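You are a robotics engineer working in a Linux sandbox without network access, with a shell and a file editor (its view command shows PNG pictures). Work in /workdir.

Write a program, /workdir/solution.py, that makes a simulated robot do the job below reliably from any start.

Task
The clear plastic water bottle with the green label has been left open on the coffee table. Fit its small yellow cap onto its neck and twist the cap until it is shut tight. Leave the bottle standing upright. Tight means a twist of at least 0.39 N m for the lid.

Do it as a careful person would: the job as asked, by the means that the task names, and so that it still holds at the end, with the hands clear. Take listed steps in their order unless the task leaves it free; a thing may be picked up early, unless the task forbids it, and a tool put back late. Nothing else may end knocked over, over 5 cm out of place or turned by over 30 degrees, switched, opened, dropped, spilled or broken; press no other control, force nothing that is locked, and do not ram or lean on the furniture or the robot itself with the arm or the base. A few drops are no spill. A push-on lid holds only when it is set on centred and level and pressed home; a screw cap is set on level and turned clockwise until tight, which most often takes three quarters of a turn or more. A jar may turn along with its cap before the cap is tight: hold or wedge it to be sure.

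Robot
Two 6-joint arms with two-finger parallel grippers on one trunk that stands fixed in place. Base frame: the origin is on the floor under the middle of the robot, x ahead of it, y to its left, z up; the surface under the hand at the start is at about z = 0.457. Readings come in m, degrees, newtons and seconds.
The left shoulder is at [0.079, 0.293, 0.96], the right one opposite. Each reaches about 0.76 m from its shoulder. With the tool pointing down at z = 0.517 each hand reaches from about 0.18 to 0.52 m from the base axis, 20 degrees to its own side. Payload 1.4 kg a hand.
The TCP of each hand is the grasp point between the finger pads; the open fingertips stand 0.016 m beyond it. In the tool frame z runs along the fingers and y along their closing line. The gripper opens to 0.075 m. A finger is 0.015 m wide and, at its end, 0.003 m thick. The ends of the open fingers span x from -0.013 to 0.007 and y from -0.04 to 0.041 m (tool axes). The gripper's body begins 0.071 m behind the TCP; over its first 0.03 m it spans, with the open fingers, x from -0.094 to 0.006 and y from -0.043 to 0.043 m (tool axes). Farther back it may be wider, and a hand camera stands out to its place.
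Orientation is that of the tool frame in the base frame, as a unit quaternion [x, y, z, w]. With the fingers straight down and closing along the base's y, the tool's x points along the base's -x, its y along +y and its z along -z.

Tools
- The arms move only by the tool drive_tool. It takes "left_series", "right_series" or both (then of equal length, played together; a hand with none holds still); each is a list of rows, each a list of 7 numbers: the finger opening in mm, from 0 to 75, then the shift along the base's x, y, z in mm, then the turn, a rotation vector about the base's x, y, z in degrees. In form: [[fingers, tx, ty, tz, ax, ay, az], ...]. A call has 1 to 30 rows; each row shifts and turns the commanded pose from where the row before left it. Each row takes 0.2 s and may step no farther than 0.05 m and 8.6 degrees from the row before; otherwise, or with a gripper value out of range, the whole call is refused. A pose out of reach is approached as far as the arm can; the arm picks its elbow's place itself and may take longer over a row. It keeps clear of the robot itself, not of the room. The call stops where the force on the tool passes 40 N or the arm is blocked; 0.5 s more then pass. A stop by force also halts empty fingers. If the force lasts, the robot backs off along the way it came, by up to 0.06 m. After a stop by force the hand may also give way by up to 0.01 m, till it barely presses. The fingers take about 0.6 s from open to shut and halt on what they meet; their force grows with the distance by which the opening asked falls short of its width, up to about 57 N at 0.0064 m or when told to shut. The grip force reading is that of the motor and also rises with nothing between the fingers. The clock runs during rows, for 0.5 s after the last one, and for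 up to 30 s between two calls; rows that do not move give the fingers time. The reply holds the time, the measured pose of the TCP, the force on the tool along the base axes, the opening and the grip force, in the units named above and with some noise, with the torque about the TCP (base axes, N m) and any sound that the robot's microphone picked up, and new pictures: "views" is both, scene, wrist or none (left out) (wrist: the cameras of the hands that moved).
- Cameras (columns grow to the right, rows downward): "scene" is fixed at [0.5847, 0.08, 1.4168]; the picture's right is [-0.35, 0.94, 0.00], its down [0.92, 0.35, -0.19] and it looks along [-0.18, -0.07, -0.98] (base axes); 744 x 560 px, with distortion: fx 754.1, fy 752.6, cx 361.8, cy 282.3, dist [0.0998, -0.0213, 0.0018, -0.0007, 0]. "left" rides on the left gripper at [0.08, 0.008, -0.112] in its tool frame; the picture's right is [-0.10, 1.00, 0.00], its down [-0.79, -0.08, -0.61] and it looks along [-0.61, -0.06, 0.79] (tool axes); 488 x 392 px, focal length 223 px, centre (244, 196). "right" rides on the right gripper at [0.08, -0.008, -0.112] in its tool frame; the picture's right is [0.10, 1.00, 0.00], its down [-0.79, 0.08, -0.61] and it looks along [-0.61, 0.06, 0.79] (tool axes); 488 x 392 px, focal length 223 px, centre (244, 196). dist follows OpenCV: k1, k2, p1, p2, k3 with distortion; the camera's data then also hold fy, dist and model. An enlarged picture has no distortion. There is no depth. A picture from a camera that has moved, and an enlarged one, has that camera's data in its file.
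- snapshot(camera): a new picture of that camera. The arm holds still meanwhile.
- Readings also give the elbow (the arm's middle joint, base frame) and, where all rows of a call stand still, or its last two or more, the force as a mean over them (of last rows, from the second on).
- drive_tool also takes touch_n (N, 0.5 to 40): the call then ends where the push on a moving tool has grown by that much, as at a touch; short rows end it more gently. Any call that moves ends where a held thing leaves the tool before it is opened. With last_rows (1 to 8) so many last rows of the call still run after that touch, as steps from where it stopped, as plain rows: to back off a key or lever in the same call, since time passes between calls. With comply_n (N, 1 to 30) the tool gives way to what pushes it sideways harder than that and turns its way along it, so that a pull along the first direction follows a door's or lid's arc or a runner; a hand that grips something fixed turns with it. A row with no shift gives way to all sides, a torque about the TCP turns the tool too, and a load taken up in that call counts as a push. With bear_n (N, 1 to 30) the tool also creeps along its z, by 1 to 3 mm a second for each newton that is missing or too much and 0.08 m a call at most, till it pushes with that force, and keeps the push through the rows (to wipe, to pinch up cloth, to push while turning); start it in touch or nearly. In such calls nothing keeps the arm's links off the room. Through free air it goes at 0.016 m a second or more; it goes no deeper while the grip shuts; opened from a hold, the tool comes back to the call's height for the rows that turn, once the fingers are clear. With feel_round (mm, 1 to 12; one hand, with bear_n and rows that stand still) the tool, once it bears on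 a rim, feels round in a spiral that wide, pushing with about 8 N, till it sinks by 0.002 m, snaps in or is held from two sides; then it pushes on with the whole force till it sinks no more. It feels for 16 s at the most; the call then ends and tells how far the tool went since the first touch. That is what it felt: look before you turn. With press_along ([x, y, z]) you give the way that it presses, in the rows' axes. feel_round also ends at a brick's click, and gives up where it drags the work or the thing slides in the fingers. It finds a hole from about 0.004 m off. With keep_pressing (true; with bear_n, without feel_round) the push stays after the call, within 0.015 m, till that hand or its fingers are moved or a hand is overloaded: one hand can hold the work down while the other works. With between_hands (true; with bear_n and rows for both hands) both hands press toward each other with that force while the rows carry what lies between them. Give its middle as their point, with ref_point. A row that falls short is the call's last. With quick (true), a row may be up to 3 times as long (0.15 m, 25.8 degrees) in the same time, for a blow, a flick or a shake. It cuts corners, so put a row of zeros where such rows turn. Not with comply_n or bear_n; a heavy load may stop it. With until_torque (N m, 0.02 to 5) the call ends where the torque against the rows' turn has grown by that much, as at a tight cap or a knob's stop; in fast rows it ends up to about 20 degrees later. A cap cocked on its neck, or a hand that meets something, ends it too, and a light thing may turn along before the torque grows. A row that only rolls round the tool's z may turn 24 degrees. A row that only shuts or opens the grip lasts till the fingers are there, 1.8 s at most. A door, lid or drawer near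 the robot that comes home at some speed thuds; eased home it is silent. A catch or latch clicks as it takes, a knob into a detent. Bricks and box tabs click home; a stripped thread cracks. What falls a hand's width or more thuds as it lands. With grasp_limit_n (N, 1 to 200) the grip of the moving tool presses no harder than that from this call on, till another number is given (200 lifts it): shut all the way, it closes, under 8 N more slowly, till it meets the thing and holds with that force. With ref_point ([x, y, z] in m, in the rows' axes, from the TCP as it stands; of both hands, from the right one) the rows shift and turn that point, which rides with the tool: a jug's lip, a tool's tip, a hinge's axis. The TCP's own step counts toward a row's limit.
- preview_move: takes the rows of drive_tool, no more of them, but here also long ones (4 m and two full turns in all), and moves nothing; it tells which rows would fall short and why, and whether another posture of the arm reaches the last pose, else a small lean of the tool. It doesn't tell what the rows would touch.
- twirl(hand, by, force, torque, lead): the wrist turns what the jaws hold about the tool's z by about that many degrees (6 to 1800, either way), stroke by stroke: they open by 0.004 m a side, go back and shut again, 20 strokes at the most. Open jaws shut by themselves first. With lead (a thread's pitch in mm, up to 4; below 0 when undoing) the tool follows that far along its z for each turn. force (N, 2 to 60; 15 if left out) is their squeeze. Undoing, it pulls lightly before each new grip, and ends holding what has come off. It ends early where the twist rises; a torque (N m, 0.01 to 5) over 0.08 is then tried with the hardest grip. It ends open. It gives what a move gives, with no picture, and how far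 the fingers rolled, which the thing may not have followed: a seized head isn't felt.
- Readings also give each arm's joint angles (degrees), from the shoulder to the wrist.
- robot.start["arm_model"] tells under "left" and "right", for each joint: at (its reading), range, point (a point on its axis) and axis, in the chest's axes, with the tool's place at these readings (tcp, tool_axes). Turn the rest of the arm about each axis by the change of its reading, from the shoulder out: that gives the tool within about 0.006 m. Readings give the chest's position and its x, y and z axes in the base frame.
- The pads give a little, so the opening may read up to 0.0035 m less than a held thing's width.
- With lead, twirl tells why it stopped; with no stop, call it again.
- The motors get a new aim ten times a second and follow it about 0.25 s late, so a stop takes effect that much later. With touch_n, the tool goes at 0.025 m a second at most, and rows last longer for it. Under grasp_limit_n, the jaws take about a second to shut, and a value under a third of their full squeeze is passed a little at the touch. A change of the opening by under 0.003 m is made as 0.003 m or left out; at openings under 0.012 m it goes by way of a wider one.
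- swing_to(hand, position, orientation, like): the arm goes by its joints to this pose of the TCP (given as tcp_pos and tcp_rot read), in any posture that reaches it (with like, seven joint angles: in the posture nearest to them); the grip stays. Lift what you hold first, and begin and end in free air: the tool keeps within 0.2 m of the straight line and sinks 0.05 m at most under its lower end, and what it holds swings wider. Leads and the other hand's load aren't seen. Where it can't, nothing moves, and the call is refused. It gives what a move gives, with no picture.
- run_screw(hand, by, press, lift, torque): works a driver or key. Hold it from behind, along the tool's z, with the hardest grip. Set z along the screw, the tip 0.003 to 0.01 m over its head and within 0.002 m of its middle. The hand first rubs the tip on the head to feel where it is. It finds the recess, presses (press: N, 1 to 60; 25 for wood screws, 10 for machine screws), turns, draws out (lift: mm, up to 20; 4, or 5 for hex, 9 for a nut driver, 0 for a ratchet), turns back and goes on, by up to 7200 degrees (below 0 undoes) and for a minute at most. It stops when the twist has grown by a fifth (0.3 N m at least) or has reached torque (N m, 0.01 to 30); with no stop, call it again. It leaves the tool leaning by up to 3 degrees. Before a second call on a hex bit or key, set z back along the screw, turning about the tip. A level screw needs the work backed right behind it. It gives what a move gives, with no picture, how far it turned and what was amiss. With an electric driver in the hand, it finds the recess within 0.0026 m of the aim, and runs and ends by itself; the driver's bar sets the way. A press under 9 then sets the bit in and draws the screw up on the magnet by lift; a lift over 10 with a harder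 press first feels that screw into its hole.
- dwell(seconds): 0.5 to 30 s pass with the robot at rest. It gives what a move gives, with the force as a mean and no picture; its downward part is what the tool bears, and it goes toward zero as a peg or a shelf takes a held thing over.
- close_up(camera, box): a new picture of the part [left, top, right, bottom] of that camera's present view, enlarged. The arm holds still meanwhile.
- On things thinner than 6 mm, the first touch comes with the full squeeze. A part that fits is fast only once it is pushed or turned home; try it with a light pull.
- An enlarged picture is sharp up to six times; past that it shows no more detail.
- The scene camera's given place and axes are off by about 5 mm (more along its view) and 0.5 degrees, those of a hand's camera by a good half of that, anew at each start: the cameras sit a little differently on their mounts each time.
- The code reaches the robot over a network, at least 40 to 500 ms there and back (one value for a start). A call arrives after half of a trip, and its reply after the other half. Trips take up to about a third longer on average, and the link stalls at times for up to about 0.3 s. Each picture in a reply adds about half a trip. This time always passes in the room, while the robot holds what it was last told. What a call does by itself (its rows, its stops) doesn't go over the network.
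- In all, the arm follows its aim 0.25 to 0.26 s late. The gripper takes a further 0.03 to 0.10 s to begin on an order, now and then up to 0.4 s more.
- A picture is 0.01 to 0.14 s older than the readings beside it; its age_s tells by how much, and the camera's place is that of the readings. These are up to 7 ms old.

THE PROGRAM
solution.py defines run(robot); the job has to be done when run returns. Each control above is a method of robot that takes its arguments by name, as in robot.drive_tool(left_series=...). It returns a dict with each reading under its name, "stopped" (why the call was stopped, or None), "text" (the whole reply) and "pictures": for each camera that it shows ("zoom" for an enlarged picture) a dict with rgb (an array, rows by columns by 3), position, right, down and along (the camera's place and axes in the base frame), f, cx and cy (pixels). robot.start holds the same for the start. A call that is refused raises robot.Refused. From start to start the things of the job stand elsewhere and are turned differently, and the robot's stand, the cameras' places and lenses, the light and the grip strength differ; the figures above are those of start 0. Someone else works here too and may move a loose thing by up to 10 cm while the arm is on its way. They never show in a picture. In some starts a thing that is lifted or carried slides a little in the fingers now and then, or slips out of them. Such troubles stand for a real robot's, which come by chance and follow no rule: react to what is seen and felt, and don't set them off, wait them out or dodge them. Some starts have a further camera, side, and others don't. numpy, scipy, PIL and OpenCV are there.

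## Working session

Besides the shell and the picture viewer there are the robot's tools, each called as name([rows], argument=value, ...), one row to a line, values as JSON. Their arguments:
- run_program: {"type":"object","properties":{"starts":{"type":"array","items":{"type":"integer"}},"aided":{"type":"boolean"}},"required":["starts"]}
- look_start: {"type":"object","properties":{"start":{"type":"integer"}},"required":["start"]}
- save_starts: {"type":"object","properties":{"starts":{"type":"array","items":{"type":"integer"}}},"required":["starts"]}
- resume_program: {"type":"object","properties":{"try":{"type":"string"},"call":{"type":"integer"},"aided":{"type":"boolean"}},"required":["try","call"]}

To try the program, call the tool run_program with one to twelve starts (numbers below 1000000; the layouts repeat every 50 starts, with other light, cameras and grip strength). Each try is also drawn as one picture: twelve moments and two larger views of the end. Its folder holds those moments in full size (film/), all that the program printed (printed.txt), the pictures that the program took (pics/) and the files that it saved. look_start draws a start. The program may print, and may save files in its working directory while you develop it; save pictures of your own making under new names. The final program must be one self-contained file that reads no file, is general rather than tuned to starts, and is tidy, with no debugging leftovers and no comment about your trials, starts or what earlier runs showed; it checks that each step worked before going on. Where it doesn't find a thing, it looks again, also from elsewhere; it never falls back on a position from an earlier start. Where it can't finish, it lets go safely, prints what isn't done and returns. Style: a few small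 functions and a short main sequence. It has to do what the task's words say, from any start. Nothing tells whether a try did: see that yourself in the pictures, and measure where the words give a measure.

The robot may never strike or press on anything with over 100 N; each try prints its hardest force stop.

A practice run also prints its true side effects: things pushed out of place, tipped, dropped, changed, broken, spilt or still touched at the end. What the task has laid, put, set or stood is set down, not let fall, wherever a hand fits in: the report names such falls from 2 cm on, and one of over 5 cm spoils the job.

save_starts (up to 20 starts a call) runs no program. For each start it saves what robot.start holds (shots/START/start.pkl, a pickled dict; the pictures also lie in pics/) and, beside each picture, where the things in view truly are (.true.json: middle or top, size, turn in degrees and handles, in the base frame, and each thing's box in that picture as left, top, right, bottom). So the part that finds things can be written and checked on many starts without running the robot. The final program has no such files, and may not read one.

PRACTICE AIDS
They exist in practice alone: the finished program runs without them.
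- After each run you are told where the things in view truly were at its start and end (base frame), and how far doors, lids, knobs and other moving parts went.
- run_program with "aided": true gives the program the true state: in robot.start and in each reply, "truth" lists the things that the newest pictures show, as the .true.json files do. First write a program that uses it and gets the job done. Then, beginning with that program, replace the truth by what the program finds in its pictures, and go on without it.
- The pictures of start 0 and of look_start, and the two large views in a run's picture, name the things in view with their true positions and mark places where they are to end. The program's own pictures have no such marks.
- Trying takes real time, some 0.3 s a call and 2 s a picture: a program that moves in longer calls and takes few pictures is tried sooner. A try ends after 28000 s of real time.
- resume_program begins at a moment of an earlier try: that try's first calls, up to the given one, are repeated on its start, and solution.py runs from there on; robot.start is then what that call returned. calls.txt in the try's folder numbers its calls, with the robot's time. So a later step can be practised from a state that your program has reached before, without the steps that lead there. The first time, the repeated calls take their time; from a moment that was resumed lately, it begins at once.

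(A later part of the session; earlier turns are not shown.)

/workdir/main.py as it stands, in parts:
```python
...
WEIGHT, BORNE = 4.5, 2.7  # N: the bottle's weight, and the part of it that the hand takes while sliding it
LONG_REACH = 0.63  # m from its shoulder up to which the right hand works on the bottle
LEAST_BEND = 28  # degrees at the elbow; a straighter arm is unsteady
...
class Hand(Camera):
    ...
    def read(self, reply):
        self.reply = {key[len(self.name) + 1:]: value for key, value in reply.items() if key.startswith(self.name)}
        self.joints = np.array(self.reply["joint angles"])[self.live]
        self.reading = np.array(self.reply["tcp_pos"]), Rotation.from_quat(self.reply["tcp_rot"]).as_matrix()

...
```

```bash
cd /workdir && sed -n 660,985p main.py
```

```text
def hook_cap(hand, neck, heading):
    """Let the cap down on the rim and slide it ahead till its edge hooks the neck and it sinks.

    Gives whether it did, and how far to the side it strayed. A pressing arm slides outward, so it presses aslant.
    """
    start, aside, strays = hand.pose()[0], ahead(heading + 90), []
    press = -UP - aside * (ahead(hand.bearing(neck)) @ aside)
    hand.nudge(0.002 * press - 0.004 * UP, step=0.003)
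    for _ in range(10):
        cap, collar = sight_load(hand, neck)
        sunk = height_over(hand, cap, collar) < ON_RIM - 0.003 and apart(cap[:3], collar[:3]) < 0.006
        strays.append(aside * ((cap - collar)[:3] @ aside))
        if sunk or (hand.pose()[0] - start) @ ahead(heading) > 0.008:
            break
        sink = 0.0003 if hand.reading[0][2] - hand.aim[0][2] > 0.008 else 0.002
        hand.nudge(0.0012 * ahead(heading) - 0.7 * strays[-1] + sink * press)
    return sunk, np.median(strays, axis=0)


def twist_of(hand):
    """The torque about the upright that the wrist's roll joint bears."""
    fingers = hand.pose()[1][:, 2]
    return np.dot(hand.reply["moment"], fingers) / fingers[2]


def wring(hand, sweep, idle):
    """One clockwise stroke, in steps that shorten under strain; tells whether the twist rose to tight.

    `idle` collects the readings taken while the cap runs free, which are the joint's own friction.
    """
    (pivot, rot), angle, twists = hand.pose(), 4, [0.0]
    while angle < sweep and sum(twist > 0.3 for twist in twists) < 10:
        if not (hand.move(pivot, turn(-np.radians(angle) * UP) @ rot) and hand.has_cap()):
            break
        twists.append(twist_of(hand) - np.median(idle))
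        if np.mean(twists[-2:]) > TWIST:
            return True
        if twists[-1] < 0.12:
            idle.append(twist_of(hand))
        angle += 12 if twists[-1] < 0.12 else 4
    return False


def clasp_bottle(hand):
    if not 0.05 < hand.grip(0, 44) < 0.068:
        raise Trouble("the bottle is not between the fingers")


def shift_bottle(hand, spot, heading, weight=BORNE, lift=0):
    """Take the held bottle to a spot, sliding it or at some height, and stand it there; tells how far it went."""
    (start, rot), sag = hand.pose(), hand.sag

    def bear(place, axes, load, height):
        hand.approach(at_height(place, start[2] + height), axes, 0.01, load)
        hand.sag = sag

    bear(start, rot, weight, lift)
    bear(spot, turn(np.radians(heading - hand.heading()) * UP) @ rot, weight, lift)
    if lift:
        bear(spot, rot, weight, 0)
    bear(*hand.pose(), 0, 0)
    return at_height(hand.pose()[0] - start, 0)


class Job:
    """The steps of the task."""

    def __init__(self, robot):
        self.scene, self.left, self.right = Camera(robot, "scene"), Hand(robot, "left"), Hand(robot, "right")
        self.left.other, self.right.other = self.right, self.left
        self.table, self.carrier, self.origin, self.stand, self.tilt = self.scene.first, None, None, None, 45
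        self.offered, self.seated, self.tight, self.swerve, self.far_stand = False, False, False, 0, None

    def prepare(self):
        for hand in self.left, self.right:
            hand.calibrate(self.table, hand.first)
            hand.park()
        self.table = self.scene.close_up(*ZONE)
        self.left.calibrate(self.table, self.left.look())

    def views(self, targets):
        """Cameras and their pictures: first the scene's, then each hand's from over one target after another."""
        yield self.scene, self.scene.close_up(*ZONE)
        for target in [places[0] for places in targets if places] + LOOKOUTS:
            for hand in self.right, self.left:
                heading, reach = hand.bearing(target), np.clip(apart(target, hand.pivots[0]) - 0.1, 0.27, 0.48)
                hand.clear_way()
                hand.move(at_height(hand.pivots[0], CRUISE + 0.04) + reach * ahead(heading), attitude(heading, 10))
                yield hand, hand.calibrate(self.table, hand.look())

    def survey(self):
        """Places of the capped bottle's top, or of the open one's collar and the loose cap; two views must agree."""
        shapes = [CAPPED] * self.offered + [COLLAR] + [CAP] * (not self.carrier)
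        seen, sure = {shape: [] for shape in shapes}, {}
        for camera, pic in self.views(seen.values()):
            for shape in shapes:
                place = None if shape in sure else camera.spot(pic, shape)
                if place is not None:
                    if any(apart(place, earlier) < 0.03 for earlier in seen[shape]):
                        sure[shape] = place
                    seen[shape].append(place)
                if CAPPED in sure or (COLLAR in sure and (self.carrier or CAP in sure)):
                    return sure
        raise Trouble(f"the {'cap' if COLLAR in sure else 'bottle'} is not to be seen")

    def confirm(self, hand, shape, place):
        """Look at a thing from near by: its exact place, provided that it is still there."""
        seen = hand.spot(hand.calibrate(self.table, hand.look()), shape, place, 0.05)
        if seen is None or apart(seen, place) > 0.025:
            raise Trouble(f"the {shape.name} is no longer where it was")
        return seen

    def look_over(self, hand, shape, place):
        """Take a hand high over the bottle's neck; gives its heading, and the neck's place as it sees it."""
        hand.clear_way()
        heading = choose(hand, ways_to_neck(hand, place, self.swerve))[1]
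        hand.move(at_height(place, CRUISE), attitude(heading, 45))
        return heading, self.confirm(hand, shape, place)

    def carry_bottle(self, top, spot):
        """Lift the bottle by its top with the left hand, just clear of the table, and stand it on a spot."""
        hand = self.left
        heading, top = self.look_over(hand, CAPPED_FROM_NEAR if self.tight else COLLAR, top)
        top = take_cap(hand, CAPPED_FROM_NEAR if self.tight else COLLAR_FROM_ASIDE, top, attitude(heading, 45), 48)
        if self.far_stand is None:
            self.far_stand = top
        top = top + shift_bottle(hand, spot + hand.pose()[0] - top, hand.heading(), WEIGHT, 0.01)
        hand.grip(55)
        hand.nudge(0.03 * UP, step=0.015)
        return top

    def fetch_bottle(self, neck):
        """The neck's place, after a bottle that stands beyond the right hand's reach has been brought nearer."""
        if apart(neck, self.right.pivots[0]) < LONG_REACH or self.carrier is self.left:
            return neck
        return self.carry_bottle(neck, free_spot(self.table, neck))

    def plan_pick(self, cap, neck):
        """The hand, heading and tilt for taking the cap; the left hand is asked only where the right has it hard."""
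        plans = {}
        for hand in self.right, self.left:
            if all(cost > 20 for cost, _ in plans.values()):
                hand.clear_way()
                plans[hand] = choose(hand, ways_to_pick(hand, cap, neck, self.swerve))
        hand = min(plans, key=lambda hand: plans[hand][0])
        if plans[hand][0] > 45:
            raise Trouble("no hand reaches the cap")
        hand.clear_way()
        return hand, *plans[hand][1]

    def pick_cap(self, cap, neck):
        hand, heading, tilt = self.plan_pick(cap, neck)
        rot, back = attitude(heading, tilt), cap - 0.02 * ahead(heading)
        hand.move(at_height(back, CRUISE), rot)
        hand.opening = 55
        hand.move(back + 0.07 * UP, rot)
        cap = take_cap(hand, CAP_FROM_ASIDE, self.confirm(hand, CAP, cap), rot, 20)
        if (cap - hand.pose()[0]) @ ahead(heading) > 0.004:
            cap = draw_cap_nearer(hand, rot)
        self.carrier, self.tilt, self.origin = hand, hand.tilt(), (cap, rot)
        hand.nudge(0.03 * UP - 0.015 * ahead(heading), step=0.015)

    def set_cap_on(self, hand, neck):
        heading, neck = self.look_over(hand, COLLAR, neck)
        rot, self.offered, self.seated = attitude(heading, self.tilt + LEAN), True, False
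        lead = np.zeros(3)
        for short in 0.003, 0.0045, 0.002, 0.003, 0.006:
            neck = hover_cap(hand, neck, heading, rot, lead - short * ahead(heading))
            sunk, stray = hook_cap(hand, neck, heading)
            if sunk:
                hand.grip(55)
                self.carrier = None
                hand.nudge(0.03 * UP, step=0.015)
                return neck + SEATED * UP
            lead = (lead - stray).clip(-0.002, 0.002)
            hand.nudge(0.03 * UP)
        raise Trouble("the cap does not go over the neck")

    def visit(self, hand, cap):
        """Bring a hand just over the cap on the bottle, unless it is there; gives the cap's place as it sees it."""
        if np.linalg.norm(hand.pose()[0] - cap) > 0.05:
            heading, cap = self.look_over(hand, CAPPED_FROM_NEAR, cap)
            hand.move(cap + 0.03 * UP, attitude(heading, 45))
        return cap

    def check_seat(self, hand, cap):
        """See that the cap sits squarely on the neck; if it does not, take it off again."""
        cap = self.visit(hand, cap)
        cap, collar = sight(hand, (CAP_FROM_ASIDE, cap), (COLLAR_FROM_ASIDE, cap - SEATED * UP))
        if height_over(hand, cap, collar) > SEATED + 0.0025 or np.linalg.norm(cap[3:]) > 0.09:
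            take_cap(hand, CAP_FROM_ASIDE, cap[:3], hand.pose()[1], 20)
            self.carrier, self.tilt = hand, hand.tilt()
            raise Trouble("the cap sat askew")
        self.seated = True
        return cap[:3]

    def hold_bottle(self, cap):
        hand, cap = self.right, self.visit(self.right, cap)
        heading, tilt, height = choose(hand, ways_to_hold(hand, cap, self.swerve))[1]
        way, aside, rot = ahead(heading), ahead(heading + 90), attitude(heading, tilt)
        hand.opening = 75
        hand.move(cap - 0.1 * way + 0.04 * UP, attitude(heading, 50))
        hand.settle(at_height(cap - 0.1 * way, height), rot, 0.004)
        waist = at_height(cap + aside * ((self.confirm(hand, CAPPED_FROM_BELOW, cap) - cap) @ aside), height)
        for depth in -0.05, -0.02, 0.008:
            hand.settle(waist + depth * way, rot, 0.002, step=0.015)
        clasp_bottle(hand)

    def make_room(self, cap):
        """The cap's place and a plan for the strokes; a bottle that is too near or too far for that is moved first."""
        cost, plan = choose(self.left, ways_to_twist(self.left, cap))
        if cost > 4:
            hand, spot = self.right, free_spot(self.table, cap)
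            self.stand = self.stand or (hand.pose()[0], hand.heading())
            cap = cap + shift_bottle(hand, spot, hand.bearing(spot) + 40)
            hand.grip(75)
            clasp_bottle(hand)
            cost, plan = choose(self.left, ways_to_twist(self.left, cap))
        if cost > 24:
            raise Trouble("the left hand has no room to twist")
        return cap, plan

    def tighten(self, cap, tilt, heading, sweep):
        """Twist stroke by stroke until the cap is tight, and is so again in a fresh grip."""
        hand, rot, idle, tight = self.left, attitude(heading, tilt), [0.12], 0
        hand.move(cap + 0.08 * UP, rot)
        cap = self.confirm(hand, CAPPED_FROM_NEAR, cap)
        for _ in range(4 + 300 // sweep):
            cap = take_cap(hand, CAPPED_FROM_NEAR, cap, rot, 48)
            tight = tight + 1 if wring(hand, sweep, idle) else 0
            hand.grip(55)
            hand.nudge(0.03 * UP)
            if tight == 2:
                self.tight = True
                return
        raise Trouble("the cap does not come tight")

    def put_bottle_back(self, cap):
        """Slide the shut bottle back to just short of where it stood; gives the cap's place."""
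        place, heading = self.stand
        self.left.park()
        cap = cap + shift_bottle(self.right, place + 0.01 * unit(at_height(cap - place, 0)), heading)
        self.stand = None
        return cap

    def fit_cap(self, places):
        """Put the cap on the neck, unless it is there; gives its place."""
        if CAPPED in places:
            return places[CAPPED] if self.seated else self.check_seat(self.right, places[CAPPED])
        neck = self.fetch_bottle(places[COLLAR])
        if not self.carrier:
            self.pick_cap(places[CAP], neck)
        hand = self.carrier
        return self.check_seat(hand, self.set_cap_on(hand, neck))

    def close_bottle(self):
        top = self.fit_cap(self.survey())
        if self.stand or not self.tight:
            self.hold_bottle(top)
        if not self.tight:
            top, plan = self.make_room(top)
            self.tighten(top, *plan)
        if self.stand:
            top = self.put_bottle_back(top)
        self.withdraw()
        if self.far_stand is not None:
            top = self.carry_bottle(top, self.far_stand + 0.01 * unit(at_height(top - self.far_stand, 0)))
        self.look_over(self.right if self.far_stand is None else self.left, CAPPED_FROM_NEAR, top)

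    def withdraw(self):
        """Let go of all but a cap that is being carried, and move both hands clear."""
        if self.carrier and not self.carrier.has_cap():
            self.carrier = None
        for hand in self.left, self.right:
            (place, rot), way, at_waist = hand.pose(), ahead(hand.heading()), hand.tilt() > 66
            if hand is not self.carrier and hand.opening == 0:
                hand.grip(75 if at_waist else 55)
            if at_waist:
                for back in 0.005, 0.03, 0.1:
                    hand.approach(place - back * way, rot, 0.015)
            hand.rise()
            hand.opening = 0 if hand is self.carrier else 75
            hand.park()

    def put_cap_back(self):
        hand, (cap, rot) = self.carrier, self.origin
        hand.clear_way()
        hand.move(at_height(cap, CRUISE), rot)
        hand.settle(cap + 0.02 * UP, rot, 0.003)
        hand.settle(cap + 0.004 * UP, rot, 0.0015)
        self.carrier = None
        self.withdraw()


def run(robot):
    job = Job(robot)

    def works(step):
        try:
            step()
            return True
        except (Trouble, robot.Refused) as trouble:
            print(f"{step.__name__}: {trouble}")
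            return False

    works(job.prepare)
    for swerve in SWERVES:
        job.swerve = swerve
        done = works(job.close_bottle)
        if not works(job.withdraw):
            works(job.withdraw)
        if done:
            return
    if job.carrier:
        works(job.put_cap_back)
    if not job.tight:
        print("Not done: the cap is not on tight.")
    if job.tight or job.stand or job.far_stand is not None:
        print("Not done: the bottle is not seen back in its place.")
```

```bash
cd /workdir && sed -i 's/^LONG_REACH = 0.63 /LONG_REACH = 0.64 /' main.py && grep -n "LONG_REACH" main.py && awk 'length>120' main.py && cp main.py main_v15.py && cat main.py dev.py > solution.py && python3 -c "import ast;ast.parse(open('solution.py').read())" && ls flags.txt stop.txt 2>&1; python3 -m pyflakes main.py 2>&1 | head; cat dev.py | head -80
```

```text
28:LONG_REACH = 0.64  # m from its shoulder up to which the right hand works on the bottle
795:        if apart(neck, self.right.pivots[0]) < LONG_REACH or self.carrier is self.left:
ls: cannot access 'flags.txt': No such file or directory
ls: cannot access 'stop.txt': No such file or directory
python3.13: No module named pyflakes


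import pickle, os, sys, time as _t
np.set_printoptions(suppress=True,linewidth=200,precision=1)
class Log:
    def __init__(s, robot):
        s.old=[]; s.r=robot; s.start=robot.start
        if 'arm_model' not in robot.start or robot.start.get('time',1)>0:
            a,n=open('/workdir/replay.txt').read().split(); s.old=pickle.load(open('/workdir/runs/'+a+'/log.pkl','rb'))[:int(n)+1]; s.start=s.old[0][2]
        s.Refused=robot.Refused; s.n=0; s.items=[('start',{},s.start)]; s.things={}; s.f=open('notes.txt','w'); s.see(s.start); s.out=s.start; s.t=0
    def see(s,o):
        for t in o.get('truth') or []: s.things[t['name']]=t
    def __getattr__(s,name):
        def call(**kw):
            s.n+=1
            if s.n<len(s.old): nm,kw,out=s.old[s.n]; assert nm==name,(s.n,name)
            else:
                try: out=getattr(s.r,name)(**kw)
                except s.Refused as e: s.note('   REFUSED',e); s.n-=1; raise
            s.items.append((name,kw,out)); s.see(out); s.out=out; s.t=out.get('time',s.t)
            if out.get('stopped'): s.note('   STOP',out['stopped'])
            snd=[l for l in out['text'].split('\n') if not l.startswith(('time','left_','right_','chest','head pan','left joints','right joints','stopped')) and 'times;' not in l and 'stops so far' not in l and l.strip() not in ('','taken')]
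            if snd and name!='preview_move': s.note('   TEXT',snd)
            return out
        return call
    def note(s,*a): print(s.n,'t%.0f'%s.t,*a,file=s.f); s.f.flush()
    def save(s): pickle.dump(s.items,open('log.pkl','wb'))
    def tr(s):
        t=s.things.get('lid'); b=s.things.get('water bottle')
        f=lambda t:'%s y%d t%s'%(np.round(np.array(t['centre'])*1000).astype(int),t['yaw'],t['tilt']) if t else '-'
        return '| lid %s bot %s'%(f(t),f(b)) if s.things else ''
def mm(v): return np.asarray(v)*1000
def patch(r):
    g=globals()
    def wrap(owner,name,after=None,before=None):
        f=owner[name] if isinstance(owner,dict) else getattr(owner,name)
        def w(*a,**k):
            if before:
                m=before(*a,**k)
                if m: r.note(*m)
            out=f(*a,**k)
            if after:
                m=after(out,*a,**k)
                if m: r.note(*m)
            return out
        w.__name__=name
        if isinstance(owner,dict): owner[name]=w
        else: setattr(owner,name,w)
    last={}
    def true_aim(o,h,*a,**k):
        if r.n<len(r.old):
            aim=None
            for n,kw,out in r.old[:r.n+1]:
                for row in kw.get(h.name+'_series',[]) if n=='drive_tool' else []: aim=(aim[0]+np.array(row[1:4])/1000,turn(np.radians(row[4:]))@aim[1])
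                if aim is None or out.get('stopped') or (h.name+'_series' in kw and n=='drive_tool' and 'out of reach' in out['text']): aim=np.array(out[h.name+'_tcp_pos']),Rotation.from_quat(out[h.name+'_tcp_rot']).as_matrix()
            h.aim=aim
    wrap(Hand,'drive',true_aim)
    wrap(g,'fit_edges',lambda o,*a,**k:last.update(q=o[1],p=o[0]) if len(a[5])!=5 or o[1]>last['q'] else None)
    wrap(g,'likeness',lambda o,*a,**k:last.update(l=o.max()))
    def sg(o,h,*t):
        if len(o)==2:
            l,b=r.things.get('lid'),r.things.get('water bottle'); fw=unit(at_height(h.pose()[1][:,2],0)); M=np.array([fw,np.cross(UP,fw),UP]); f=lambda v:' '.join('%.1f'%x for x in v)
            tr=''
            if l and b: tr='T '+f(M@(mm(l['centre'])-mm(b['centre'])-[0,0,94]))+' t%s/%s'%(l['tilt'],b['tilt'])
            return ('  rel',f(M@mm(o[0]-o[1])[:3]),'L',f(np.degrees(M@o[0][3:])[:2]),tr,'N',f(M@mm(o[1][:3]-t[1][1])),'lag %.1f'%mm(h.reading[0]-h.aim[0])[2],'ld',f(mm(h.load)),'q',*last['qs'][-2:])
    wrap(g,'sight',sg); last['qs']=[]
    wrap(g,'measure',lambda o,pic,shape,guess,*a,**k:last['qs'].append(int(100*last['q'])) or None if o is not None and shape in (CAP_FROM_ASIDE,COLLAR_FROM_ASIDE) and guess[2]>.6 else ('   measure',shape.name[:7],'ok' if o is not None else 'FAIL',mm(last['p'][:3]),'d',mm(last['p'][:3]-guess),'lean',np.degrees(last['p'][3:5]),'q%.2f l%.2f'%(last['q'],last['l']),r.tr()))
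    wrap(g,'match_fingers',lambda o,*a:('   fingers',mm(o) if o is not None else None,'q%.2f'%last['q']))
    wrap(g,'match_grain',lambda o,*a:('   grain',)+((mm(o[0][:3]),np.degrees(o[0][3:]),'sd',mm(np.sqrt(np.diag(o[1]))[:3])) if o else (None,)))
    st=lambda h:(h.name,mm(h.pose()[0]),'lag',mm(h.reading[0]-h.aim[0]),'F',h.reply['ft_force'],'w',h.reply['width'],h.reply['grip_force'])
    tr=[]
    wrap(Hand,'glide',lambda o,h,*a,**k:tr.append(h.pose()[0]))
    wrap(Hand,'settle',lambda o,h,p,R,within=None,**k:('  settle',h.name,mm(h.pose()[0]),'miss',*[np.round(mm(p-x)).astype(int) for x in tr],'sag',h.sag),lambda *a,**k:tr.clear())
    wrap(Hand,'nudge',lambda o,h,s,*a,**k:('  nudge',mm(s),*st(h)) if np.linalg.norm(s)>.012 or h.tilt()>65 else None)
    wrap(Hand,'grip',lambda o,h,*a:('  grip',a,*st(h)))
    tw=[]
    def wr(o,h,*a):
        m='  wring',o,'idle %.2f'%np.median(a[1]),' '.join('%.2f'%x for x in tw),'w%.4f'%h.reply['width'],r.tr(); tw.clear(); return m
    wrap(g,'twist_of',lambda o,*a:None if tw and tw[-1]==o else tw.append(o)); wrap(g,'wring',wr); wrap(g,'shift_bottle',lambda o,h,s,*a:('  carry',mm(s),r.tr()))
    wrap(Hand,'approach',lambda o,h,p,R,step,*w:('  appr',w,mm(h.pose()[0]),'miss',mm(p-h.pose()[0]),'lag',mm(h.reading[0]-h.aim[0]),'tilt %.1f'%h.tilt(),r.tr()) if w else None)
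```

run_program(starts=[633])

```text
start 633: the program ran to its end; ended at 259 s after 152 calls; force stops 0; side effects: none; picture: runs/060_start633/film.png
truly, at the start (base frame, m): water bottle middle [0.472, 0.252, 0.563], turned 137.0 degrees; cologne pump middle [0.416, 0.333, 0.621], slid to -0.0 (shut 0.0, open 0.014); lemon cologne bottle middle [0.424, 0.325, 0.526], turned -135.0 degrees; backgammon checker middle [0.188, 0.369, 0.469], turned -135.0 degrees; backgammon checker middle [0.163, 0.344, 0.469], turned -135.0 degrees; die middle [0.237, 0.52, 0.471], turned -80.0 degrees; turkish delight middle [0.533, 0.477, 0.478], turned -135.0 degrees; turkish delight middle [0.554, 0.455, 0.478], turned -119.0 degrees; backgammon case middle [0.23, 0.547, 0.471], turned -45.0 degrees; die middle [0.233, 0.559, 0.471], turned -115.0 degrees; turkish delight middle [0.576, 0.434, 0.478], turned -103.0 degrees
truly, at the end (base frame, m): water bottle middle [0.468, 0.241, 0.563], turned 137.0 degrees; lid middle [0.468, 0.241, 0.667], turned -29.0 degrees; cologne pump middle [0.416, 0.333, 0.621], slid to -0.0 (shut 0.0, open 0.014); lemon cologne bottle middle [0.424, 0.325, 0.526], turned -135.0 degrees; backgammon checker middle [0.188, 0.369, 0.469], turned -135.0 degrees; backgammon checker middle [0.163, 0.344, 0.469], turned -135.0 degrees; die middle [0.237, 0.52, 0.471], turned -80.0 degrees
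truly, parts that move: cologne pump slides from 0 (shut) to 14 (open) mm: -0 at the start, -0 to -0 on the way, -0 at the end; television remote channel three key slides from 0 (shut) to 3 (open) mm: -0 at the start, -0 to -0 on the way, -0 at the end; television remote channel four key slides from 0 (shut) to 3 (open) mm: -0 at the start, -0 to -0 on the way, -0 at the end; television remote channel one key slides from 0 (shut) to 3 (open) mm: -0 at the start, -0 to -0 on the way, -0 at the end; television remote softer key slides from 0 (shut) to 3 (open) mm: -0 at the start, -0 to -0 on the way, -0 at the end; television remote channel two key slides from 0 (shut) to 3 (open) mm: -0 at the start, -0 to -0 on the way, -0 at the end; television remote last channel key slides from 0 (shut) to 3 (open) mm: -0 at the start, -0 to -0 on the way, -0 at the end; television remote louder key slides from 0 (shut) to 3 (open) mm: -0 at the start, -0 to -0 on the way, -0 at the end
```

```bash
cd /workdir && python3 sm.py 060; cat runs/060_start633/printed.txt
```

```text
633: [t259 END turned 0] SU4 CA11 CARRY PI26 SE38 hT CH58 HO59 MA71 TI72 WF13:.12/.16 WT12:.58/.67 WT2:.58/.75 WI123 CA131 CARRY WI150
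```

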